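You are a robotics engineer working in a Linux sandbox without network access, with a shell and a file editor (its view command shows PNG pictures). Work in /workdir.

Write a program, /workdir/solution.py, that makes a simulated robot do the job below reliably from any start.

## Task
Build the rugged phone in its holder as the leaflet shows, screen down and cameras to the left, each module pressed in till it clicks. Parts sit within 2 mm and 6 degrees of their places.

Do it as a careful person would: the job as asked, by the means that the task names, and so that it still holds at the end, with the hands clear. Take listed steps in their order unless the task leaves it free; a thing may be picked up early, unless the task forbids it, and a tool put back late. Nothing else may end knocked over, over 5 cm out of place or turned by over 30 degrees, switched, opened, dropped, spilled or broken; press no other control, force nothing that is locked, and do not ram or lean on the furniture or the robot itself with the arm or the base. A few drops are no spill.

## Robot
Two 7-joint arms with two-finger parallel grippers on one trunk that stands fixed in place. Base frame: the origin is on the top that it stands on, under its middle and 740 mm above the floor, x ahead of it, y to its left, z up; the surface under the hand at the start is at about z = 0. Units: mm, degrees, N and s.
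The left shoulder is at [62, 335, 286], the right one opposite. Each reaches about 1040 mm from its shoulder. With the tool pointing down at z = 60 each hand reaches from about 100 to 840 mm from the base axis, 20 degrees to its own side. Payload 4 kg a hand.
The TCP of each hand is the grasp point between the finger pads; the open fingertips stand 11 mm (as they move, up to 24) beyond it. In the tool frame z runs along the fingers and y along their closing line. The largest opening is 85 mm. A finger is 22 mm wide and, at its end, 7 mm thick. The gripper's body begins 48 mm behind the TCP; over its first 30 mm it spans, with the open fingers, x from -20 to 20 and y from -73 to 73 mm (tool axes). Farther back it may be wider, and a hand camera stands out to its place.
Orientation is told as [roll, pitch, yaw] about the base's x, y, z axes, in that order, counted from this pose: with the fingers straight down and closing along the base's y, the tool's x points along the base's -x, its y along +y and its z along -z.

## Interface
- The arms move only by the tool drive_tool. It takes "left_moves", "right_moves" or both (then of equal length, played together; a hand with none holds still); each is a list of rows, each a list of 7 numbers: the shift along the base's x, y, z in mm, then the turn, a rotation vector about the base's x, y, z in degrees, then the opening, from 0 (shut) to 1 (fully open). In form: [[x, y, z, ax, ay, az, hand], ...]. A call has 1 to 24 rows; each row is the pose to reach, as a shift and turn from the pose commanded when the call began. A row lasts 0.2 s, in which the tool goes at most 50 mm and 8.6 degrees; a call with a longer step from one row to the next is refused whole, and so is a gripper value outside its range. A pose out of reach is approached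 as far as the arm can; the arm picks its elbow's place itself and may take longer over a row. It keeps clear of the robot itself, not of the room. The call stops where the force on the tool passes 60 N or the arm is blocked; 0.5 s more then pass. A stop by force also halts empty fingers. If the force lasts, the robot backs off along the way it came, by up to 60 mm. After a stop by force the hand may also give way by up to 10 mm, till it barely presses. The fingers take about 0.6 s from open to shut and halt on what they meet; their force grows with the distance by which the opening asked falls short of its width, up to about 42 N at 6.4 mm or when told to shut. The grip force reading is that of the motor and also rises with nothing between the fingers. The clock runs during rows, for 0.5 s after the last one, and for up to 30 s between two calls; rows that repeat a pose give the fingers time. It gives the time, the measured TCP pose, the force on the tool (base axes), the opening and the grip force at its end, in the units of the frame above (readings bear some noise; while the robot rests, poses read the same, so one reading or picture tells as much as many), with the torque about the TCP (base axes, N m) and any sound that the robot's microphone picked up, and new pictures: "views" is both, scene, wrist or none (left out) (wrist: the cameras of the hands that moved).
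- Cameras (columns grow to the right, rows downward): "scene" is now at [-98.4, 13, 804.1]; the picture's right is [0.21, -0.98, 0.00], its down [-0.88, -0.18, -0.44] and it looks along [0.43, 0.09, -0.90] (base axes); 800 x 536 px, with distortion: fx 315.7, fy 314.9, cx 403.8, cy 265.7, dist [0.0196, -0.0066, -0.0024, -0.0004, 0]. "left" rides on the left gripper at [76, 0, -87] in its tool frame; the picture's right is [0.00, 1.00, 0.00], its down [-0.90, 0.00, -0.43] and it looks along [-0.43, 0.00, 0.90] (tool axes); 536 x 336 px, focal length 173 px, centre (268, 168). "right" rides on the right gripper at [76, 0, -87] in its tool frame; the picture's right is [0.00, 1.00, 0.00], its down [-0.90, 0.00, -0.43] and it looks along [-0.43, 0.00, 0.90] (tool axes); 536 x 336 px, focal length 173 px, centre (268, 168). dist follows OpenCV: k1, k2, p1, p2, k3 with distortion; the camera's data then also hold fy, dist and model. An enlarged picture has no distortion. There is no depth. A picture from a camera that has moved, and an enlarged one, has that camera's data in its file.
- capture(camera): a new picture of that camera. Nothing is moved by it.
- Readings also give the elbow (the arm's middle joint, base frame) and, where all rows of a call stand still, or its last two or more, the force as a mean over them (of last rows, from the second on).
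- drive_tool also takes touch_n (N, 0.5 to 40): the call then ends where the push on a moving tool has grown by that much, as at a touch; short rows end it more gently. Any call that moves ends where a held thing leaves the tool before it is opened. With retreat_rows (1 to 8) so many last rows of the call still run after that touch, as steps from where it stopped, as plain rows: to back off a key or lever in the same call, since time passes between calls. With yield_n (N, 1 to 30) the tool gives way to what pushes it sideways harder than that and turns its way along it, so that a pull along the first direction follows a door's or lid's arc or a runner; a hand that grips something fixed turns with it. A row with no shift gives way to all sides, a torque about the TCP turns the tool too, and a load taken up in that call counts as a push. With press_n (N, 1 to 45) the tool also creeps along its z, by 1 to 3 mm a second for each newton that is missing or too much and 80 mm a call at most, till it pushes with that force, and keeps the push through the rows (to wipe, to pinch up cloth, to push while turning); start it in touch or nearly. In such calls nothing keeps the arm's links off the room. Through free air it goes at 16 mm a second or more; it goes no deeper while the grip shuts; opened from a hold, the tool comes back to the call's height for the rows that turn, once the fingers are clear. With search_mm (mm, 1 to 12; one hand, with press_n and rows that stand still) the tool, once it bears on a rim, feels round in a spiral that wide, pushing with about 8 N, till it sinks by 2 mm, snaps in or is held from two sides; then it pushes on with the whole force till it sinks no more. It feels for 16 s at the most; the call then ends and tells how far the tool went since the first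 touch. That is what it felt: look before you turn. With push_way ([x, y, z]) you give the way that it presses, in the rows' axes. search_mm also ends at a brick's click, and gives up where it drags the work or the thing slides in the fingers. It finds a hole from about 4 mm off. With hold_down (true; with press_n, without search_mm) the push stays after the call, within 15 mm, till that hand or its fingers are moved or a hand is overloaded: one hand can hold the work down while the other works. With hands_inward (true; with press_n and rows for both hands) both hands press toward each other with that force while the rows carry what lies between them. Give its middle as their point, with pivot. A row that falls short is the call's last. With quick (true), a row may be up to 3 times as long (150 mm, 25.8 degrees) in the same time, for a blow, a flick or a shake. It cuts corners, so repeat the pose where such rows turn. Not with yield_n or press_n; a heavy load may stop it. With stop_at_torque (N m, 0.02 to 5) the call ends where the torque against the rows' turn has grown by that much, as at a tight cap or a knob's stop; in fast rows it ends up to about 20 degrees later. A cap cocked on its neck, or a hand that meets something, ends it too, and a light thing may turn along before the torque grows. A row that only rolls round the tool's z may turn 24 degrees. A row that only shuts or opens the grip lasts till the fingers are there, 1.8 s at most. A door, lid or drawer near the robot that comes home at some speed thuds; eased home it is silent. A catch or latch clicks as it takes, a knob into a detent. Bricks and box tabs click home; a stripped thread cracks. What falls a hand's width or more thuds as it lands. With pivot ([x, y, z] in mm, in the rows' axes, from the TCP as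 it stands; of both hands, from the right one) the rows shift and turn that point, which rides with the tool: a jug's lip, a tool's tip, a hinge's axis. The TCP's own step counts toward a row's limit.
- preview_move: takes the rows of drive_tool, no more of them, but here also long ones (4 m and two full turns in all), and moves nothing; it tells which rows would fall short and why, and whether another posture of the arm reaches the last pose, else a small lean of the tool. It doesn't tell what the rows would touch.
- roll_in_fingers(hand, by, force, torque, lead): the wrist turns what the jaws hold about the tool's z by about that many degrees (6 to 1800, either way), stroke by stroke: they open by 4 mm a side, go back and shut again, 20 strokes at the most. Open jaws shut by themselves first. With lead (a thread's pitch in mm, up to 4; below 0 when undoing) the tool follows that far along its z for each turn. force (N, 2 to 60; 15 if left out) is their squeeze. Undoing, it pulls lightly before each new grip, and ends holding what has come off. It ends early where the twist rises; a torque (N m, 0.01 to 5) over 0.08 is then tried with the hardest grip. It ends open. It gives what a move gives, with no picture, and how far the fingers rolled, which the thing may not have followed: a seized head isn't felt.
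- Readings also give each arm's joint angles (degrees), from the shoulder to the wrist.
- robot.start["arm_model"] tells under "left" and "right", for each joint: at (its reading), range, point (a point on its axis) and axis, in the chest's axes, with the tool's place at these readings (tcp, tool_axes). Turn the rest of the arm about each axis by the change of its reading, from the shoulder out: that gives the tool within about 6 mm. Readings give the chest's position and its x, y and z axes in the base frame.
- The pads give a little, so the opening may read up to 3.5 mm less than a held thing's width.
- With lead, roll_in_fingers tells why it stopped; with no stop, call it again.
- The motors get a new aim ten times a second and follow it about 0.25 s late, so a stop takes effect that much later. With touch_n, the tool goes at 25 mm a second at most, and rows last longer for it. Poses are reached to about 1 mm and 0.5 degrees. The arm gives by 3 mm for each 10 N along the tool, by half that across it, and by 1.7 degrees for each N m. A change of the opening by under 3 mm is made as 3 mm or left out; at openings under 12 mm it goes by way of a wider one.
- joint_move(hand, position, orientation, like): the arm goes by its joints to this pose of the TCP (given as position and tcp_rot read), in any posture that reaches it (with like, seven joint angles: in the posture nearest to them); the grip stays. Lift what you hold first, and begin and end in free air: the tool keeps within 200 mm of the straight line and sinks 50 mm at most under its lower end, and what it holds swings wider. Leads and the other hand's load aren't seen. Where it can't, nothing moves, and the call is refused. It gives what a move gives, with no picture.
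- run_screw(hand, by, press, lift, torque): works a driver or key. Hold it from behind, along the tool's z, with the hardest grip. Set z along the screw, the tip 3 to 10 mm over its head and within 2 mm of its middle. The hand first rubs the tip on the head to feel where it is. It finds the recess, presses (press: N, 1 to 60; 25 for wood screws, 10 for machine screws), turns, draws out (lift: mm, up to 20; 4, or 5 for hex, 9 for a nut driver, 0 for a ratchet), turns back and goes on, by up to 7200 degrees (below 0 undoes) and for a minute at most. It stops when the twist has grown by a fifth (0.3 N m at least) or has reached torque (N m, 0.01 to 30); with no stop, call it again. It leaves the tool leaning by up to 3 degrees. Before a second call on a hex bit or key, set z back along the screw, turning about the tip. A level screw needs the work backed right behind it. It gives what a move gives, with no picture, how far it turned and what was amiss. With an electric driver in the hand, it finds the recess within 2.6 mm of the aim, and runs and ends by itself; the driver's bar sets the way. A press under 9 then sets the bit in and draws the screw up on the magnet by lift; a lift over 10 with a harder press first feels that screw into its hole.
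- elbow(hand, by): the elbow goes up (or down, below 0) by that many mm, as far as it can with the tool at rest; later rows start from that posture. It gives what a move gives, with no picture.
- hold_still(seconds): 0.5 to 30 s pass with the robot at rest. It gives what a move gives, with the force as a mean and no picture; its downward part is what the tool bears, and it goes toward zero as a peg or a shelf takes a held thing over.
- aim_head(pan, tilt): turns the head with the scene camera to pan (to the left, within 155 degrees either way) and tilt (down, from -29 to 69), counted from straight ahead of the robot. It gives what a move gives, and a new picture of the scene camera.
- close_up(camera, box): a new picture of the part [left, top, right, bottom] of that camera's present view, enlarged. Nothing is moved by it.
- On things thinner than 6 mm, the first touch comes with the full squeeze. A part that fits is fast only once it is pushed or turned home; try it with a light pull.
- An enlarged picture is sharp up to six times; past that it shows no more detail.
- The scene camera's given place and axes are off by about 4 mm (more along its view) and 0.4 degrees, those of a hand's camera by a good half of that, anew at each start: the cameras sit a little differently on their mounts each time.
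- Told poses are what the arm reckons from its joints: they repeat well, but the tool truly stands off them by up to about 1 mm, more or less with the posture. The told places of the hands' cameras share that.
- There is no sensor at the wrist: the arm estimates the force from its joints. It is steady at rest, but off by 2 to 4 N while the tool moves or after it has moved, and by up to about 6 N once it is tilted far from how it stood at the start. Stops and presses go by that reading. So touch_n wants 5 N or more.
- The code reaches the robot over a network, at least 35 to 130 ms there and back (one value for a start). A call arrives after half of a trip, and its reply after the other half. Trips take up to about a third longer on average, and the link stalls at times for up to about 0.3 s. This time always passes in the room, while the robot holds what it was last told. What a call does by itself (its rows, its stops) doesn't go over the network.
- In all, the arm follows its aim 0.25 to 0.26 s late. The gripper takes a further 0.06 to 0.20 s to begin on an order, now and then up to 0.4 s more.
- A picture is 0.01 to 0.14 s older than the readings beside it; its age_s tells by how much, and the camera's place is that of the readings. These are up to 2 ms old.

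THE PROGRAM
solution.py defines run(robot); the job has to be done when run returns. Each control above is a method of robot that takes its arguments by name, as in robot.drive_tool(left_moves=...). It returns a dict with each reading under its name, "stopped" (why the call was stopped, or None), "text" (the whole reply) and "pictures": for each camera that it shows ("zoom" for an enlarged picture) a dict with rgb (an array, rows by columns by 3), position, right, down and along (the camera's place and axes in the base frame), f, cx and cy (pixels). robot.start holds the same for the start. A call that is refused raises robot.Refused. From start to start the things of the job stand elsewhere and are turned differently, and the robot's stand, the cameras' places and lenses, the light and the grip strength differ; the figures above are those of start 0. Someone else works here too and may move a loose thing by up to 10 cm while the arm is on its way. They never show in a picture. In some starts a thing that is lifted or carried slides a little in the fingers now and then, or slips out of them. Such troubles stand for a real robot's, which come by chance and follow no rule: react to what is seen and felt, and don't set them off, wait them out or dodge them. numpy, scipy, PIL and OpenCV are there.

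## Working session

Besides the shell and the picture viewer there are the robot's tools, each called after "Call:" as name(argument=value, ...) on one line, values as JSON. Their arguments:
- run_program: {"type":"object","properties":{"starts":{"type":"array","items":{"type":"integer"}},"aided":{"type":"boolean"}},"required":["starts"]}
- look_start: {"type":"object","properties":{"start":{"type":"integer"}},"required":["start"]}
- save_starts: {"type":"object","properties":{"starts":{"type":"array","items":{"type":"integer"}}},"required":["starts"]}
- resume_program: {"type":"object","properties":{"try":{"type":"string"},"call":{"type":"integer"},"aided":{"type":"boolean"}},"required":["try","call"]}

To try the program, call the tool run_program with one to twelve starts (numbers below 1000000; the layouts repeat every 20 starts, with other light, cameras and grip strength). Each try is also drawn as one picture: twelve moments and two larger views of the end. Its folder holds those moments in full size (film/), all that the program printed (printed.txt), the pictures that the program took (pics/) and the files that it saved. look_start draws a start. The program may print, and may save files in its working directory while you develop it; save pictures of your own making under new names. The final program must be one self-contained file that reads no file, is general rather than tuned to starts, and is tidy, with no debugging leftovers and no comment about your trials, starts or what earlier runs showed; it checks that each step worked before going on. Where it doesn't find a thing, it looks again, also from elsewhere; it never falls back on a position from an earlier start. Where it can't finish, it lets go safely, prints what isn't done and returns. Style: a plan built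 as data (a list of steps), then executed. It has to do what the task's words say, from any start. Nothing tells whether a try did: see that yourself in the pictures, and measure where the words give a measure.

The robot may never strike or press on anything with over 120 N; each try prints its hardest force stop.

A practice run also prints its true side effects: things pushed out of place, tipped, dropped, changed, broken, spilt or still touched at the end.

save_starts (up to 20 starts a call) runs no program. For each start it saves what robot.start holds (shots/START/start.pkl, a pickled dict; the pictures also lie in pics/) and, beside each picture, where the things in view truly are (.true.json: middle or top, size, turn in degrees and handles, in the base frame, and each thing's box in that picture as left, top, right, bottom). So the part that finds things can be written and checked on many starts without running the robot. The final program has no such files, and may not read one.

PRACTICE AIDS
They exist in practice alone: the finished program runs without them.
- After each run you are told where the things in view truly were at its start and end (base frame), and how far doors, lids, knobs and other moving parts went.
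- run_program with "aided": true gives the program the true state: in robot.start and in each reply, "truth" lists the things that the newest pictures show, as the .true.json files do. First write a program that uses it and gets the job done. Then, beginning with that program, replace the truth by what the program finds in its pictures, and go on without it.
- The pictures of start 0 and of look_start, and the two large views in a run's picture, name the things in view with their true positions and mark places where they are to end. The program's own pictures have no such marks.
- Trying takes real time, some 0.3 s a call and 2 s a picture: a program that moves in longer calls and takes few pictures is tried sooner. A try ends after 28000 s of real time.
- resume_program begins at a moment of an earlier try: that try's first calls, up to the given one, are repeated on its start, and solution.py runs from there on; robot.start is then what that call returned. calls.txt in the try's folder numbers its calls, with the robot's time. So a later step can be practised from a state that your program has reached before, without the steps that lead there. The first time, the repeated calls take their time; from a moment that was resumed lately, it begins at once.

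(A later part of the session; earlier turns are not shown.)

```bash
cd /workdir; ls; wc -l src/*; cat mk.sh; ls runs | tail -30; ls dev exp
```

```text
__pycache__
dev
exp
mk.sh
pics
runs
shots
solution.py
src
src_ctx2
src_ctx3
src_ctx4
src_ctx5
start0
   85 src/0_head.py
  175 src/2_vision.py
  150 src/3_parts.py
  317 src/4_find.py
  240 src/5_arm.py
  107 src/6_plan.py
  660 src/7_job.py
   95 src/9_debug.py
 1829 total
#!/bin/bash
# mk.sh [RUN PART]
cd /workdir; cat src/[0-9]_*.py > solution.py
if [ -n "$1" ]; then d=$(ls -d /workdir/runs/$1*|head -1); echo "RESUME=('$d/state_$2.pkl','$2')" >> solution.py; grep "^== $2 " $d/log.txt; fi
cd /tmp; python -c "import sys; sys.path.insert(0,'/workdir'); import solution"
015_start15
016_start15
017_start0
017_start1
017_start3
017_start9
018_start0
019_start0
020_start0
021_start0
022_start0
022_start1
022_start3
022_start9
023_start22
023_start24
023_start25
023_start26
023_start27
023_start28
023_start30
023_start31
023_start32
023_start33
023_start34
023_start37
024_start34
025_start34
026_start25
027_start25
dev:
b2.py
base.py
bundle.py
det.py
fit.py
full.py
layouts.py
lib.py
m1.py
m2.py
m3.py
m4.py
m5.py
o1.py
plansim.py
rect.py
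routes.py
s1.py
s2.py
s3.py
s4.py
s5.py
s6.py
s7.py
s8.py
scanshow.py
show.py
sum.py
t1.py
t2.py
t3.py
t4.py
vis.py

exp:
grip1.py
grip2.py
```

```bash
cd /workdir; cat src/0_head.py src/2_vision.py
```

```text
"""Builds the rugged phone in its holder, part by part, in the order of the leaflet.

Every part is found in pictures, gripped near the fingertips, set on its seat, looked at and then
pressed with the shut fingertips till it clicks. Lengths are in mm, angles in degrees. A part's own
frame has u along the phone (cameras at -u), v across it and z up from the part's foot.
"""
from contextlib import contextmanager
from dataclasses import dataclass, replace
from functools import cached_property
from itertools import product

import cv2
import numpy as np
from scipy.optimize import least_squares
from scipy.sparse import coo_matrix
from scipy.sparse.csgraph import dijkstra
from scipy.spatial.transform import Rotation


class Trouble(Exception):
    """Something that did not work out; the step may be tried again."""


# ---------------------------------------------------------------- geometry

SIGNS = (-1, 1)


def turn(vector):
    """The rotation matrix of a rotation vector."""
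    return Rotation.from_rotvec(vector, degrees=True).as_matrix()


def turn_vector(matrix):
    return Rotation.from_matrix(matrix).as_rotvec(degrees=True)


def wrap(angle, period=360.0):
    return (angle + period / 2) % period - period / 2


class Pose:
    """A rigid frame: its origin p, and its axes as the columns of R."""

    def __init__(self, p=(0, 0, 0), R=np.eye(3)):
        self.p, self.R = np.array(p, float), np.array(R, float)

    @staticmethod
    def level(x, y, z, yaw=0.0):
        return Pose((x, y, z), turn((0, 0, yaw)))

    def __matmul__(self, other):
        return Pose(self.apply(other.p), self.R @ other.R)

    def apply(self, points):
        return np.asarray(points, float) @ self.R.T + self.p

    def inverse(self):
        return Pose(-self.p @ self.R, self.R.T)

    def shifted(self, by):
        return Pose(self.p + by, self.R)

    def nudged(self, by):
        """This frame after a shift and a turn (six numbers) in its own axes."""
        return self @ Pose(by[:3], turn(by[3:6]))

    def turned_about(self, point, vector):
        """This frame after a turn about a point, both in the axes that it is given in."""
        return Pose(point, turn(vector)) @ self.shifted(np.negative(point))

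    @property
    def yaw(self):
        return np.degrees(np.arctan2(self.R[1, 0], self.R[0, 0]))

    @property
    def tilt(self):
        return np.degrees(np.arccos(np.clip(self.R[2, 2], -1, 1)))


def mean_pose(poses):
    return Pose(np.mean([pose.p for pose in poses], axis=0),
                Rotation.from_matrix([pose.R for pose in poses]).mean().as_matrix())


# ---------------------------------------------------------------- pictures

class View:
    """An enlarged picture with the pose of its camera (axes: right, down, along)."""

    def __init__(self, picture, camera, tool=None, blinds=()):
        self.rgb = np.asarray(picture["rgb"], np.uint8)
        self.f = picture["f"]
        self.centre = np.array([picture["cx"], picture["cy"]])
        self.size = np.array(self.rgb.shape[1::-1])
        self.camera, self.tool = camera, tool
        self.blinds = list(blinds)

    @cached_property
    def smooth(self):
        return cv2.GaussianBlur(self.rgb.astype(np.float32), (0, 0), 0.9)

    def project(self, points):
        local = (points - self.camera.p) @ self.camera.R
        return self.centre + self.f * local[..., :2] / np.maximum(local[..., 2:], 1.0)

    def contains(self, pixels, margin=0):
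        return np.all((pixels > margin) & (pixels < self.size - margin), axis=-1)

    def sample(self, pixels):
        at = (pixels - 0.5).astype(np.float32)
        return cv2.remap(self.smooth, at[..., 0], at[..., 1], cv2.INTER_LINEAR,
                         borderMode=cv2.BORDER_REPLICATE)

    def pixels_per_mm(self, point):
        return self.f / ((point - self.camera.p) @ self.camera.R[:, 2])

    def shows(self, points, solids=()):
        """Which points lie in the picture with no finger and none of the solids before them."""
        free = self.contains(self.project(points), 4)
        for pose, half in [*self.blinds, *solids]:
            local = pose.inverse()
            start = local.apply(self.camera.p)
            ray = local.apply(points) - start
            ray[np.abs(ray) < 1e-9] = 1e-9
            a, b = (-half - start) / ray, (half - start) / ray
            enter, leave = np.minimum(a, b).max(1), np.maximum(a, b).min(1)
            free &= ~((enter < leave) & (enter < 0.998) & (leave > 0))
        return free

    def trace(self, points, tangents):
        """Where edge points come to lie in the picture, and the directions along and across them."""
        pixels = self.project(points)
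        along = self.project(points + 0.1 * tangents) - pixels
        along /= np.maximum(np.linalg.norm(along, axis=1, keepdims=True), 1e-9)
        return pixels, along, along[:, ::-1] * [1, -1]

    def find_edges(self, points, tangents, reach):
        """The nearest strong edge across each point: its pixel, its normal and whether there is one."""
        pixels, along, across = self.trace(points, tangents)
        steps = np.arange(-np.ceil(reach) - 1.5, np.ceil(reach) + 1.6, 0.5)
        line = pixels[:, None] + across[:, None] * steps[:, None]
        profile = np.mean([self.sample(line + along[:, None] * k) for k in (-2, 0, 2)], axis=0)
        slope = np.linalg.norm(profile[:, 2:] - profile[:, :-2], axis=2)
        before, middle, after, steps = slope[:, :-2], slope[:, 1:-1], slope[:, 2:], steps[2:-2]
        peaks = middle * (middle >= before) * (middle >= after) * np.exp(-(steps / reach) ** 2)
        best = (np.arange(len(points)), peaks.argmax(1))
        a, b, c = before[best], middle[best], after[best]
        offset = steps[best[1]] + 0.25 * np.clip((a - c) / np.minimum(a - 2 * b + c, -1e-6), -1, 1)
        return pixels + across * offset[:, None], across, (peaks[best] > 0) & (b > EDGE_SLOPE)

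    def edge_votes(self, points, tangents, shifts):
        """For each shift of the edge points, how many of them lie on edges of the picture."""
        across = self.trace(points, tangents)[2]
        pixels = self.project(points + shifts[:, None])
        slope = np.linalg.norm(self.sample(pixels + across) - self.sample(pixels - across), axis=2)
        return np.tanh(slope / (6 * EDGE_SLOPE)).sum(1)


EDGE_SLOPE = 3.5


def align(views, edges_at, spread, reaches):
    """Fits a model's edges to pictures.

    edges_at(x) gives points and tangents for each view; x starts at zero and is expected to stay
    within about `spread`. Returns x and the share of the points that lie on an edge.
    """
    x = np.zeros(len(spread))
    for reach in reaches:
        found = [view.find_edges(*edges, reach) for view, edges in zip(views, edges_at(x))]

        def gaps(x):
            return np.concatenate([((view.project(points) - pixels) * normals).sum(1)[good]
                                   for view, (points, _), (pixels, normals, good)
                                   in zip(views, edges_at(x), found)])

        soft = max(0.5, reach / 4)

        def costs(x):
            gap = gaps(x)
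            return np.r_[np.sign(gap) * np.sqrt(np.log1p((gap / soft) ** 2)) * EDGE_WEIGHT, x / spread]

        x = least_squares(costs, x, x_scale=spread, max_nfev=15).x
    return x, np.sum(np.abs(gaps(x)) < 1.0) / sum(len(good) for *_, good in found)


EDGE_WEIGHT = 0.7


def grid(steps, dimensions):
    """All points with these steps along each of the first axes, and zero along the others."""
    axes = np.meshgrid(*[steps] * dimensions, *[[0.0]] * (3 - dimensions))
    return np.column_stack([axis.ravel() for axis in axes])


def line_edge(start, end, count):
    start, end = np.array(start, float), np.array(end, float)
    points = start + (end - start) * ((np.arange(count) + 0.5) / count)[:, None]
    return points, np.tile((end - start) / np.linalg.norm(end - start), (count, 1))


def join(edges):
    return np.vstack([points for points, _ in edges]), np.vstack([tangents for _, tangents in edges])


def carried(pose, edges):
    return pose.apply(edges[0]), edges[1] @ pose.R.T


# ---------------------------------------------------------------- fingers

PAD_HALF_WIDTH, PAD_LENGTH, PAD_THICKNESS, PAD_FACING, PAD_CORNER = 10.95, 37.4, 6.57, 1.58, 4.9


def tip_reach(opening):
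    """How far the fingertips stand beyond the TCP."""
    return np.sqrt(57.5 ** 2 - (opening / 2 - 5.5) ** 2) - 33.2


def pad_edges(opening):
    """The edges of the finger pads that the hand camera sees, in the tool frame."""
    x, tip, root = PAD_HALF_WIDTH, tip_reach(opening), tip_reach(opening) - PAD_LENGTH
    corner_x, corner_z = x - 0.17 * PAD_CORNER, tip - 0.45 * PAD_CORNER
    edges = []
    for side in (-1, 1):
        face, seam, back = (side * (opening / 2 + depth) for depth in (0, PAD_FACING, PAD_THICKNESS))
        edges += [line_edge((x, back, tip - 6), (x, back, tip - 10), 4),
                  line_edge((x, seam, tip - 6), (x, seam, root + 2), 12),
                  line_edge((-x, face, tip - 6), (-x, face, root + 5), 12),
                  line_edge((-5, face, tip), (5, face, tip), 6),
                  line_edge((x, seam + 0.6 * side, root), (x, back - 2 * side, root), 5),
                  line_edge((corner_x, face + 0.7 * side, corner_z), (corner_x, back - 0.7 * side, corner_z), 6)]
    return join(edges)


def finger_soles(closed, opened):
    """Points on the undersides of the pads and of the links behind them, as they go between two openings."""
    x, y = np.array(list(product(np.linspace(-11.4, 11.4, 22), np.linspace(0, 7.2, 8)))).T
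    return np.vstack([np.c_[x, side * (opening / 2 + out), np.full(len(x), tip_reach(opening) - back)]
                      for opening in np.linspace(closed, opened, 3) for side in SIGNS
                      for out, back in ((y, 0), (PAD_THICKNESS + 2 * y, 14))])


def calibrate_mount(views, openings):
    """The hand camera's pose in the tool frame, from pictures of the fingers at several openings."""
    told = views[0].camera
    shifts = grid(np.arange(-6, 6.1, 0.5), 3)
    votes = sum(view.edge_votes(*pad_edges(opening), shifts) for view, opening in zip(views, openings))
    rough = told.shifted(-shifts[votes.argmax()])

    def edges_at(x):
        seen = told @ rough.nudged(x).inverse()
        return [carried(seen, pad_edges(opening + slack)) for opening, slack in zip(openings, x[6:])]

    spread = np.r_[3, 3, 3, 0.4, 0.4, 0.4, np.full(len(views), 0.4)]
    x, support = align(views, edges_at, spread, (5, 3, 2, 2))
    return rough.nudged(x), support
```

```bash
cd /workdir; cat src/3_parts.py
```

```text
# ---------------------------------------------------------------- what the parts look like

SILVER, GREY, DARK, BLACK = (170, 172, 182), (135, 135, 145), (58, 58, 64), (30, 30, 32)
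WHITE, CREAM, GOLD, COPPER = (225, 225, 220), (210, 205, 180), (190, 155, 80), (195, 125, 70)
ORANGE, RED, LENS = (210, 120, 55), (165, 45, 42), (32, 36, 80)
OLIVE, GREEN, BLUE = (85, 108, 62), (55, 90, 72), (45, 65, 115)
BROWN, RUST, MAT = (90, 65, 25), (145, 70, 40), (25, 125, 175)
MAT_HEIGHT, STAND_HEIGHT, BED_HEIGHT = 5.0, 13.0, 20.0


@dataclass(frozen=True)
class Face:
    """A level rectangle or disc on a part. With a depth it is the top of a solid."""
    u: float
    v: float
    z: float
    length: float
    width: float
    colour: tuple = None
    depth: float = 0.0
    corner: float = 0.5
    sharp: bool = True

    @property
    def is_disc(self):
        return self.width == 0

    @property
    def half(self):
        return np.array([self.length, self.width or self.length]) / 2

    def outline(self):
        if self.is_disc:
            angle = np.linspace(0, 2 * np.pi, 48, endpoint=False)
            unit = np.c_[np.cos(angle), np.sin(angle)]
        else:
            unit = np.array([(-1, -1), (1, -1), (1, 1), (-1, 1)])
        return unit * self.half + (self.u, self.v)

    def edges(self):
        middle = np.array([self.u, self.v, self.z])
        if self.is_disc:
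            angle = np.linspace(0, 2 * np.pi, int(8 + 2 * self.length), endpoint=False)
            cos, sin = np.cos(angle), np.sin(angle)
            return middle + self.length / 2 * np.c_[cos, sin, 0 * cos], np.c_[-sin, cos, 0 * cos]
        edges = []
        for along, across in (np.eye(3)[:2], np.eye(3)[1::-1]):
            run, offset = self.half @ along[:2] - self.corner, self.half @ across[:2] * across
            if run > 0.1:
                edges += [line_edge(middle + side * offset - run * along, middle + side * offset + run * along,
                                    int(2.5 * np.sqrt(run)) + 1) for side in (-1, 1)]
        return join(edges)

    def solid(self):
        half = np.r_[self.half * (0.85 if self.is_disc else 1.0), self.depth / 2]
        return Pose((self.u, self.v, self.z - self.depth / 2)), half


def disc(u, v, z, diameter, colour=None, **more):
    return Face(u, v, z, diameter, 0, colour, **more)


def stripes(count, pitch, z, length, width, colour):
    return [Face(0, (k - (count - 1) / 2) * pitch, z, length, width, colour) for k in range(count)]


def lens(v, z, ring, glass, pupil):
    return [disc(0, v, z, ring, SILVER), disc(0, v, z, glass, BLACK), disc(0, v, z, pupil, LENS)]


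def camera_faces(size, height, colour):
    top = height + 1.25
    return [Face(0, 0, height - 0.1, size - 0.13, size - 0.13, colour, height),
            disc(0, 0, top, 0.82 * size, BLACK, sharp=False), *lens(0, top, 0.685 * size, 0.49 * size, 0.211 * size)]


def rim(u, v, z, length, width, colour=None):
    """The low wall round a seat. The seat's own face comes after it and hollows it out."""
    return Face(u, v, z + 1.4, length + 3.2, width and width + 3.2, colour, sharp=False)


def pad(u, v, length, width, colour=GOLD, rim_colour=BLACK):
    """A seat on a circuit board: a flat pad inside a rim."""
    return [rim(u, v, 2, length, width, rim_colour), Face(u, v, 2.05, length + 0.12, width + 0.12, colour)]


def pocket(u, v, length, width):
    """A seat on the frame's floor."""
    return [rim(u, v, 4, length, width, BLACK), Face(u, v, 4.25, length + 0.3, width and width + 0.35, GREY)]


FACES = {
    "holder": [Face(0, 0, 8, 194, 100, SILVER, corner=8, sharp=False), Face(0, 0, 20, 135.7, 47.7, DARK, 12, 2),
               *[Face(80 * end, 0, 25, 7, 27, ORANGE, sharp=False) for end in SIGNS],
               *[Face(52 * end, 36 * side, 25, 12, 7, ORANGE, sharp=False) for end in SIGNS for side in SIGNS]],
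    "frame": [Face(0, 0, 3.8, 151.8, 63.8, GREY, 3.8, 11), *pocket(-67.5, 17.5, 8, 11), *pocket(-67.5, 0, 8, 14),
              *pocket(-67.5, -18, 9, 0), *pocket(-35.5, 0, 48, 52), *pocket(18, 0, 52, 48),
              *pocket(58.5, 13, 21, 22), *pocket(58.5, -13, 21, 22),
              Face(-35.5, 0, 4.05, 30, 34, ORANGE), Face(18, 0, 4.05, 44, 40, DARK),
              Face(-73, 0, 6.4, 2, 8, sharp=False), Face(73, 0, 6.4, 2, 20, sharp=False),
              *[Face(u, 29 * side, 6.4, 16, 2, sharp=False) for u in (-47, 49) for side in SIGNS]],
    "antenna": [Face(0, 0, 4.85, 7.9, 10.9, CREAM, 4.85, 1), *stripes(3, 3, 5.15, 6, 1.3, GOLD)],
    "earpiece": [Face(0, 0, 4.9, 7.95, 13.95, DARK, 4.9, 1), Face(0, 0, 5.05, 6, 11, SILVER),
                 *stripes(5, 1.8, 5.15, 4, 1, BLACK)],
    "motor": [disc(0, 0, 4.1, 9, SILVER, depth=4.1), disc(0, 0, 4.25, 6.9, DARK)],
    "board": [Face(0, 0, 1.85, 47.7, 51.8, GREEN, 1.85, 1), *pad(-15.5, 16, 9, 9), *pad(-15.5, 0, 11, 11),
              *pad(-15.5, -17, 13, 13), *pad(4, 17, 14.4, 12.2, BLACK, SILVER), *pad(4, -17, 14, 12, GOLD, SILVER),
              *pad(19, 12, 6, 10), *pad(19, -14, 6, 10), Face(4, 1, 6, 13.9, 13, SILVER, 4, 1)],
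    "speaker": [Face(0, 0, 5.3, 20.6, 21.7, DARK, 5.3, 3), Face(0, 0, 6.1, 15, 17, SILVER, corner=2),
                *stripes(7, 1.857, 6.15, 10, 1, BLACK)],
    "charge": [Face(0, 0, 1.85, 20.7, 21.8, BLUE, 1.85, 1),
               *[Face(5.27 * end, 7, 2, 7.1, 5, DARK, sharp=False) for end in SIGNS],
               *[Face(5.27 * end, 9.78, 2, 8.4, 0.6, WHITE) for end in SIGNS],
               *[Face(u * end, 7.9, 2, 0.65, 3.6, WHITE) for u in (1.4, 9.15) for end in SIGNS],
               *pad(-5.5, -1, 6, 10), Face(5.5, -1, 5.5, 9, 11, SILVER, 3.5, sharp=False)],
    "card": [Face(0, 0, 3.85, 13.9, 11.9, WHITE, 3.85, 1), Face(0, 0, 4.1, 9, 7, GOLD),
             *stripes(3, 2.33, 4.15, 9, 1.3, BROWN)],
    "shield": [Face(0, 0, 3.85, 13.9, 11.9, COPPER, 3.85, 1),
               *[disc(4 * end, 3 * side, 4.1, 1.15, BLACK) for end in SIGNS for side in SIGNS]],
    "small": camera_faces(9, 5, DARK),
    "medium": camera_faces(11, 5.5, GOLD),
    "large": camera_faces(13, 6, SILVER),
    "cell": [Face(0, 0, 5.7, 51.6, 47.7, DARK, 5.7, 2), Face(-22, -13.95, 6.05, 7.5, 10.6, GOLD),
             rim(6, -10, 6, 26, 22), Face(6, -10, 6.3, 26.4, 22.5), Face(-9, 18.7, 6, 28, 4.4, GREY, sharp=False),
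             Face(0, 11.5, 6, 44, 4, (100, 100, 102), sharp=False)],
    "ribbon": [Face(0, 0, 5.65, 63.5, 9.1, ORANGE, 1), Face(0, 0, 7.7, 13.9, 9.1, ORANGE, 2),
               *[Face(34.75 * end, 0, 7, 6, 10, DARK, 7, sharp=False) for end in SIGNS],
               *[Face(34.7 * end, 0, 7.15, 5, 9, SILVER) for end in SIGNS]],
    "link": [Face(3, 0, 5.4, 12.1, 8.1, RED, 1), Face(-6, 0, 7, 6, 10, RED, 7, sharp=False),
             Face(-6, 0, 7.15, 5, 9, SILVER)],
    "coil": [Face(0, 0, 2.4, 25.9, 21.95, DARK, 2.4, 1), disc(0, 0, 3, 18.35, ORANGE), disc(0, 0, 3, 7.85, DARK)],
    "cover": [Face(0, 0, 11.6, 151.4, 63.4, OLIVE, 11.6, 11), rim(-51, 0, 12, 18, 50), Face(-51, 0, 12.2, 18.4, 50.6),
              disc(-51, 16, 12.1, 7.55, DARK), disc(-51, 0, 12.1, 9.25, DARK), disc(-51, -17, 12.1, 10.9, DARK),
              rim(-24, 0, 12, 12, 0), disc(-24, 0, 12.1, 12.7), rim(28, 0, 12, 50, 18), Face(28, 0, 12.2, 50.4, 18.5)],
    "grip": [Face(0, 0, 3.85, 49.8, 17.9, ORANGE, 3.85, 4), *stripes(4, 2.5, 4.1, 36, 1.33, RUST)],
    "reader": [disc(0, 0, 4, 12, GOLD, depth=4), disc(0, 0, 4.1, 10, BLACK)],
    "window": [Face(0, 0, 3.8, 17.9, 49.8, DARK, 3.8, 4),
               *[face for v in (-16.45, 0, 16.45) for face in lens(v, 4.2, 10.8, 7.75, 3.3)]],
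}

# The turn after which a part looks the same again; a round one has none of its own.
SYMMETRY = {"holder": 180, "antenna": 180, "earpiece": 180, "speaker": 180, "card": 180, "shield": 180,
            "ribbon": 180, "coil": 180, "grip": 180, "window": 180, "small": 90, "medium": 90, "large": 90,
            "motor": 1, "reader": 1}


def moved(faces, by):
    return [replace(face, u=face.u + by[0], v=face.v + by[1], z=face.z + by[2]) for face in faces]
```

```bash
cd /workdir; cat src/4_find.py
```

```text
# ---------------------------------------------------------------- finding a part

class Model:
    """The faces of a part as edges to fit, solids that hide, and a drawing to search for.

    A plain model is known by its outline alone.
    """

    def __init__(self, faces, symmetry=360, plain_edges=None):
        self.faces, self.symmetry, self.plain = faces, symmetry, plain_edges is not None
        self.edges = plain_edges or join([face.edges() for face in faces if face.sharp])
        self.solids = [(pose, half - 0.15) for pose, half in (face.solid() for face in faces if face.depth)]
        outline = np.vstack([face.outline() for face in faces])
        self.half = np.abs(outline).max(0)
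        self.top = max(face.z for face in faces)
        self.level = float(np.median(self.edges[0][:, 2]))
        self.radius = float(np.linalg.norm(outline, axis=1).max())
        self.size = 2 * np.sqrt(self.half.prod())

    def corners(self, pose, margin=0.0):
        box = [(u, v, z) for u in SIGNS for v in SIGNS for z in (0, 1)] * np.r_[self.half + margin, self.top]
        return pose.apply(box)

    def footprint(self, share=1.0):
        """Points all over the plane of its foot, or over the middle of it."""
        return grid(np.linspace(-share, share, 41), 2) * np.r_[self.half, 0]

    def gap(self, pose, other):
        """How far apart its corners lie in two poses, sideways."""
        return float(np.linalg.norm((self.corners(pose) - self.corners(other))[:, :2], axis=1).mean())

    def solids_at(self, pose):
        return [(pose @ middle, half) for middle, half in self.solids]

    def drawing(self, yaw, step):
        """The part seen from above on a mat, and where it covers the mat."""
        fine, reach = 4, int(self.radius / step) + 5
        size = (2 * reach + 1) * fine
        image = np.full((size, size, 4), (*MAT, 0), np.uint8)
        for face in self.faces:
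            if face.colour:
                corners = face.outline() @ turn((0, 0, yaw))[:2, :2].T * fine / step + (size - 1) / 2
                cv2.fillConvexPoly(image, np.round(corners * 16).astype(np.int32), (*face.colour, 255), shift=4)
        image = cv2.resize(image, (size // fine,) * 2, interpolation=cv2.INTER_AREA).astype(np.float32)
        return np.ascontiguousarray(image[..., :3]), image[..., 3] / 255

    def tumbled(self, R):
        """The plain model of the part after a turn that lays it another way up, and the part's frame in it."""
        solids, on_back = [face for face in self.faces if face.depth], R[2, 2] < -0.5
        corners = np.vstack([np.insert(face.outline(), 2, z, axis=1)
                             for face in solids for z in (face.z, face.z - face.depth)]) @ R.T
        middle = (corners.min(0) + corners.max(0)) / 2
        own = Pose((*-middle[:2], -(self.corners(Pose(R=R)))[:, 2].min()), R)
        faces, edges = [], []
        for face in solids:
            length, width, depth = np.abs(R) @ np.r_[2 * face.half, face.depth]
            u, v, z = own.apply((face.u, face.v, face.z - face.depth / 2))
            faces.append(Face(u, v, z + depth / 2, length, face.width if on_back else width, face.colour, depth,
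                              face.corner if on_back else 0.5))
            if face.is_disc and not on_back:
                points, tangents = carried(own, join([face.edges(), replace(face, z=face.z - face.depth).edges()]))
                edges.append((points[points[:, 2] > 0.4 * depth], tangents[points[:, 2] > 0.4 * depth]))
            else:
                edges.append(faces[-1].edges())
        symmetry = self.symmetry if on_back else 180 if len(solids) == 1 else 360
        return Model(sorted(faces, key=lambda face: face.z), symmetry, join(edges)), own


def top_view(views, centre, reach, step):
    """The pictures laid on a level plane round the centre, with x along the columns and y along the rows."""
    x, y = (np.arange(-int(r / step), int(r / step) + 1) * step for r in np.broadcast_to(reach, 2))
    points = np.stack(np.broadcast_arrays(x[None], y[:, None], 0.0), axis=-1) + centre
    image, border = np.zeros(points.shape, np.float32), np.ones(points.shape[:2])
    for view in views:
        if view.contains(view.project(points[::4, ::4])).any():
            pixels = view.project(points)
            inside = np.minimum(pixels, view.size - pixels).min(2)
            source = cv2.GaussianBlur(view.rgb, (0, 0), 0.4 * step * view.pixels_per_mm(centre))
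            at = (pixels - 0.5).astype(np.float32)
            image[inside > border] = cv2.remap(source, at[..., 0], at[..., 1], cv2.INTER_LINEAR)[inside > border]
            border = np.maximum(border, inside)
    return image, points


def edge_field(image):
    """The direction of the edges at each pixel, whichever of their sides is the brighter."""
    smooth = cv2.GaussianBlur(image, (0, 0), 0.7)
    dx, dy = (cv2.Sobel(smooth, cv2.CV_32F, *order) / 8 for order in ((1, 0), (0, 1)))
    energy = (dx * dx + dy * dy).sum(2, keepdims=True)
    return np.dstack([(dx * dx - dy * dy).sum(2), (2 * dx * dy).sum(2)]) / (energy + 150)


def likeness(model, image, yaws, step):
    """For each pixel, how like the part its colours and edges are (1 at best), and at which yaw."""
    def correlate(a, b):
        return cv2.filter2D(a, -1, b, borderType=cv2.BORDER_CONSTANT)

    field = edge_field(image)
    sums, squares, energy = image.sum(2), (image ** 2).sum(2), (field ** 2).sum(2)
    scores = []
    for yaw in yaws:
        drawing, cover = model.drawing(yaw, step)
        inner = cv2.erode(cover, np.ones((3, 3))) + 0.2 * cover
        outer = cv2.dilate(cover, np.ones((5, 5)))
        count = 3 * inner.sum()
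        colours = cv2.GaussianBlur(drawing, (0, 0), 0.6)
        colours -= (colours.sum(2) * inner).sum() / count
        variance = correlate(squares, inner) - correlate(sums, inner) ** 2 / count
        colour = sum(correlate(image[..., k], colours[..., k] * inner) for k in range(3))
        colour /= np.sqrt((np.maximum(variance, 0) + 30 * count) * ((colours ** 2).sum(2) * inner).sum())
        lines = edge_field(drawing)
        shape = sum(correlate(field[..., k], lines[..., k] * outer) for k in range(2))
        shape /= np.sqrt((correlate(energy, outer) + 0.02 * outer.sum()) * ((lines ** 2).sum(2) * outer).sum())
        scores.append(shape if model.plain else (colour + shape) / 2)
    return np.max(scores, axis=0), np.asarray(yaws)[np.argmax(scores, axis=0)]


def share_explained(things, eye, image, points, size):
    """For each pixel of a top view, what share of the edges round it are outlines of known things."""
    step, lines = points[0, 1, 0] - points[0, 0, 0], np.zeros(image.shape[:2], np.float32)
    for pose, faces in things:
        for face in faces:
            rays = pose.apply(np.insert(face.outline(), 2, face.z, axis=1)) - eye
            seen = eye + rays * (points[0, 0, 2] - eye[2]) / rays[:, 2:]
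            cells = np.round((seen - points[0, 0])[:, :2] / step).astype(np.int32)
            cv2.fillConvexPoly(lines, cells, 0)
            cv2.polylines(lines, [cells], True, 1, int(1.5 + 0.006 * eye[2] / step))
    energy, window = (edge_field(image) ** 2).sum(2), (int(size / step) + 5,) * 2
    return cv2.blur(energy * lines, window) / (cv2.blur(energy, window) + 0.01)


def search(model, views, centre, reach, yaws, step, count=1, known=()):
    """The likeliest poses of a part whose foot is within reach of the centre, each with its score.

    What merely looks like it on one of the known things scores less.
    """
    margin = model.radius + 4 * step
    image, points = top_view(views, np.add(centre, (0, 0, model.level)), np.add(reach, margin), step)
    score, yaw = likeness(model, image, yaws, step)
    score *= 1 - 0.7 * share_explained(known, views[0].camera.p, image, points, model.size)
    score[np.any(np.abs(points - centre)[..., :2] > np.add(reach, step), axis=2)] = -1
    found = []
    for _ in range(count):
        best = np.unravel_index(score.argmax(), score.shape)
        found.append((float(score[best]), Pose.level(*points[best][:2], centre[2], yaw[best])))
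        score[np.linalg.norm(points - points[best], axis=2) < model.half.min()] = -1
    return found


def candidates(model, views, centre, reach, count, known=()):
    """Searches an area at any yaw, first roughly and then finely."""
    rough, fine = max(0.8, model.size / 22), max(0.45, model.size / 50)
    turn_step = float(np.clip(np.degrees(2.5 * rough / model.radius), 6, 22.5))
    found = []
    for _, pose in search(model, views, centre, reach, np.arange(0, model.symmetry, turn_step), rough, count, known):
        yaws = np.add.outer(np.arange(0, model.symmetry, 90), np.linspace(-0.7, 0.7, 5) * turn_step)
        found += search(model, views, pose.p, 2 * rough, yaws.ravel() + pose.yaw, fine, 1, known)
    return found


def blue_mats(views, centre, reach):
    """The pose and the face of each large blue patch."""
    step = 3.0
    image, points = top_view(views, np.r_[centre, MAT_HEIGHT], reach, step)
    blue = (image[..., 2] > 1.5 * image[..., 0] + 15).astype(np.uint8)
    _, labels, boxes, _ = cv2.connectedComponentsWithStats(cv2.morphologyEx(blue, cv2.MORPH_OPEN, np.ones((3, 3))))
    rectangles = [cv2.minAreaRect(points[labels == label][:, :2].astype(np.float32))
                  for label, box in enumerate(boxes) if label and box[-1] * step ** 2 > 9000]
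    return [(Pose.level(*middle, 0, yaw), Face(0, 0, MAT_HEIGHT, *np.add(size, step))) for middle, size, yaw in rectangles]


def visible_edges(model, pose, view):
    points, tangents = model.edges
    seen = view.shows(pose.apply(points), model.solids_at(pose))
    if seen.sum() < 8:
        raise Trouble("it is out of sight")
    return points[seen], tangents[seen]


def best_shift(model, pose, view, shifts):
    """The pose after that one of the shifts which lays most of the model's edges on the picture's."""
    votes = view.edge_votes(*carried(pose, visible_edges(model, pose, view)), shifts)
    return pose.shifted(shifts[votes.argmax()])


def fit(model, pose, views, spread):
    """The pose at which the model's edges lie best on the pictures, and the share of them that do."""
    edges = [visible_edges(model, pose, view) for view in views]
    x, support = align(views, lambda x: [carried(pose.nudged(x), part) for part in edges],
                       np.array(spread, float), (5, 3, 2))
    return pose.nudged(x), support


def fit_level(model, pose, view, reach, spread=(1, 1, 0.4, 1.5, 1.5, 2.5)):
    """Fits a thing of known height that lies within reach of the pose."""
    return fit(model, best_shift(model, pose, view, grid(np.arange(-reach, reach + 0.1, 0.3), 2)), [view], spread)


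def fit_height(model, pose, views, reach, spread=(1, 1, 1, 1.5, 1.5, 1.5)):
    """Fits a thing whose pose agrees with the first view, and whose height is within reach of it."""
    ray = pose.apply((0, 0, model.level)) - views[0].camera.p
    shifts = np.outer(np.arange(-reach, reach + 0.1, 0.3), ray / ray[2])
    return fit(model, best_shift(model, pose, views[1], shifts), views, spread)


def slid_to_height(pose, point, view, height):
    """The pose, moved along the line of sight to one of its points till that point is at a known height."""
    seen = pose.apply(point)
    ray = seen - view.camera.p
    return pose.shifted(ray * (height - seen[2]) / ray[2])


def levelled(pose, point, view, foot):
    """The level pose with its foot at a known height that shows a point where the given pose shows it."""
    seen = slid_to_height(pose, point, view, foot + point[2]).apply(point)
    return Pose.level(*seen, pose.yaw) @ Pose(np.negative(point))


def fit_anyhow(model, pose, views, reach):
    """Fits a thing that may lie at a slant, trying several slants to begin with."""
    middle, results = pose.apply((0, 0, model.level)), []
    slants = np.array([4, 11, 22, 34]) * min(1, 30 / model.radius)
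    for slant, bearing in [(0, 0), *product(slants, range(0, 360, 60))]:
        start = pose.turned_about(middle, slant * turn((0, 0, bearing))[:, 0])
        leeway = 2.1 + min(6, 0.012 * slant * model.radius)
        start, _ = fit_level(model, start, views[0], leeway, (1.5, 1.5, 2, 3, 3, 3))
        found, support = fit_height(model, start, views, reach, (1, 1, 1, 3, 3, 2))
        results.append((support - 0.002 * found.tilt, found, support))
        if support > 0.95:
            break
    return max(results, key=lambda result: result[0])[1:]


def fit_in_hand(model, held, view, tips):
    """Fits a held thing that may have slid along the pads and turned between them.

    Its distance from the fingertips is hard to see, and is taken to be as it was.
    """
    results = []
    shifts = np.array(list(product(np.arange(-12, 12.1, 0.3), np.arange(-0.9, 1, 0.3), [0]))) @ view.tool.R.T
    for pitch in np.array([0, -5, 5, -11, 11, -18, 18]) * min(1, 40 / model.radius):
        start = best_shift(model, view.tool @ held.turned_about(tips, (0, pitch, 0)), view, shifts)
        pose, support = fit(model, start, [view], (1, 1, 0.4, 1.5, 1.5, 2))
        ray = pose.apply((0, 0, model.level)) - view.camera.p
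        error = pose.inverse().apply(view.tool.apply(tips))[2] - held.inverse().apply(tips)[2]
        found = view.tool.inverse() @ pose.shifted(ray * error / (ray @ pose.R[:, 2]))
        results.append((support - 0.004 * abs(pitch), found, support))
        if support > 0.97:
            break
    return max(results, key=lambda result: result[0])[1:]


class Relief:
    """A map of the heights round a point. Things are poses with faces; later faces replace earlier ones."""

    def __init__(self, things, centre, reach, step):
        self.corner, self.step = centre[:2] - reach, step
        self.map = np.zeros((int(2 * reach / step),) * 2, np.float32)
        for pose, faces in things:
            for face in faces:
                corners = pose.apply(np.insert(face.outline(), 2, face.z, axis=1))
                cv2.fillConvexPoly(self.map, self.cells(corners), float(corners[:, 2].max()))

    def cells(self, points):
        return np.round((points[:, :2] - self.corner) / self.step).astype(np.int32)

    @property
    def points(self):
        """The middle of each cell, at its height."""
        rows, columns = np.indices(self.map.shape) * self.step
        return np.dstack([columns + self.corner[0], rows + self.corner[1], self.map])

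    def under(self, points):
        columns, rows = np.clip(self.cells(points), 0, len(self.map) - 1).T
        return self.map[rows, columns]

    def clearance(self, points):
        return float(np.min(points[:, 2] - self.under(points)))

    def within(self, radius, operation):
        """For each cell, the greatest height within a radius (dilate), or the range of the heights (gradient)."""
        size = 2 * int(round(radius / self.step)) + 1
        return cv2.morphologyEx(self.map, operation, cv2.getStructuringElement(cv2.MORPH_ELLIPSE, (size, size)))

    def cheapest_way(self, costs, start, end):
        """The points from start to end that cross the cells at the least cost."""
        index = np.arange(costs.size).reshape(costs.shape)
        inner = index[1:-1, 1:-1].ravel()
        moves = [(0, 1), (1, 0), (1, 1), (1, -1)]
        sources = np.tile(inner, len(moves))
        targets = np.concatenate([inner + rows * len(index) + columns for rows, columns in moves])
        weights = np.repeat(np.linalg.norm(moves, axis=1), len(inner)) * (costs.flat[sources] + costs.flat[targets])
        first, last = index[tuple(self.cells(np.array([start, end])).T[::-1])]
        graph = coo_matrix((weights, (sources, targets)), shape=(costs.size,) * 2)
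        following = dijkstra(graph, directed=False, indices=last, return_predecessors=True)[1]
        way = [first]
        while way[-1] != last:
            way.append(following[way[-1]])
        return np.vstack([start, self.points.reshape(-1, 3)[way[1:-1]], end])[:, :2]


def spaced_evenly(line, count):
    """So many points at equal distances along a line of points, up to its end."""
    gone = np.r_[0, np.cumsum(np.linalg.norm(np.diff(line, axis=0), axis=1))]
    return np.column_stack([np.interp(np.linspace(0, gone[-1], count + 1)[1:], gone, axis) for axis in line.T])


MODELS = {name: Model(faces, SYMMETRY.get(name, 360)) for name, faces in FACES.items()}


def stand_faces(name):
    """What a part lies on at the start, in the frame of the part."""
    if name == "frame":
        return [Face(0, 0, MAT_HEIGHT - STAND_HEIGHT, 122, 52), *[Face(45 * end, 0, 0, 7, 52) for end in SIGNS]]
    return [] if name == "cover" else [Face(0, 0, 0, *np.maximum(2 * MODELS[name].half - 5, 4))]
```

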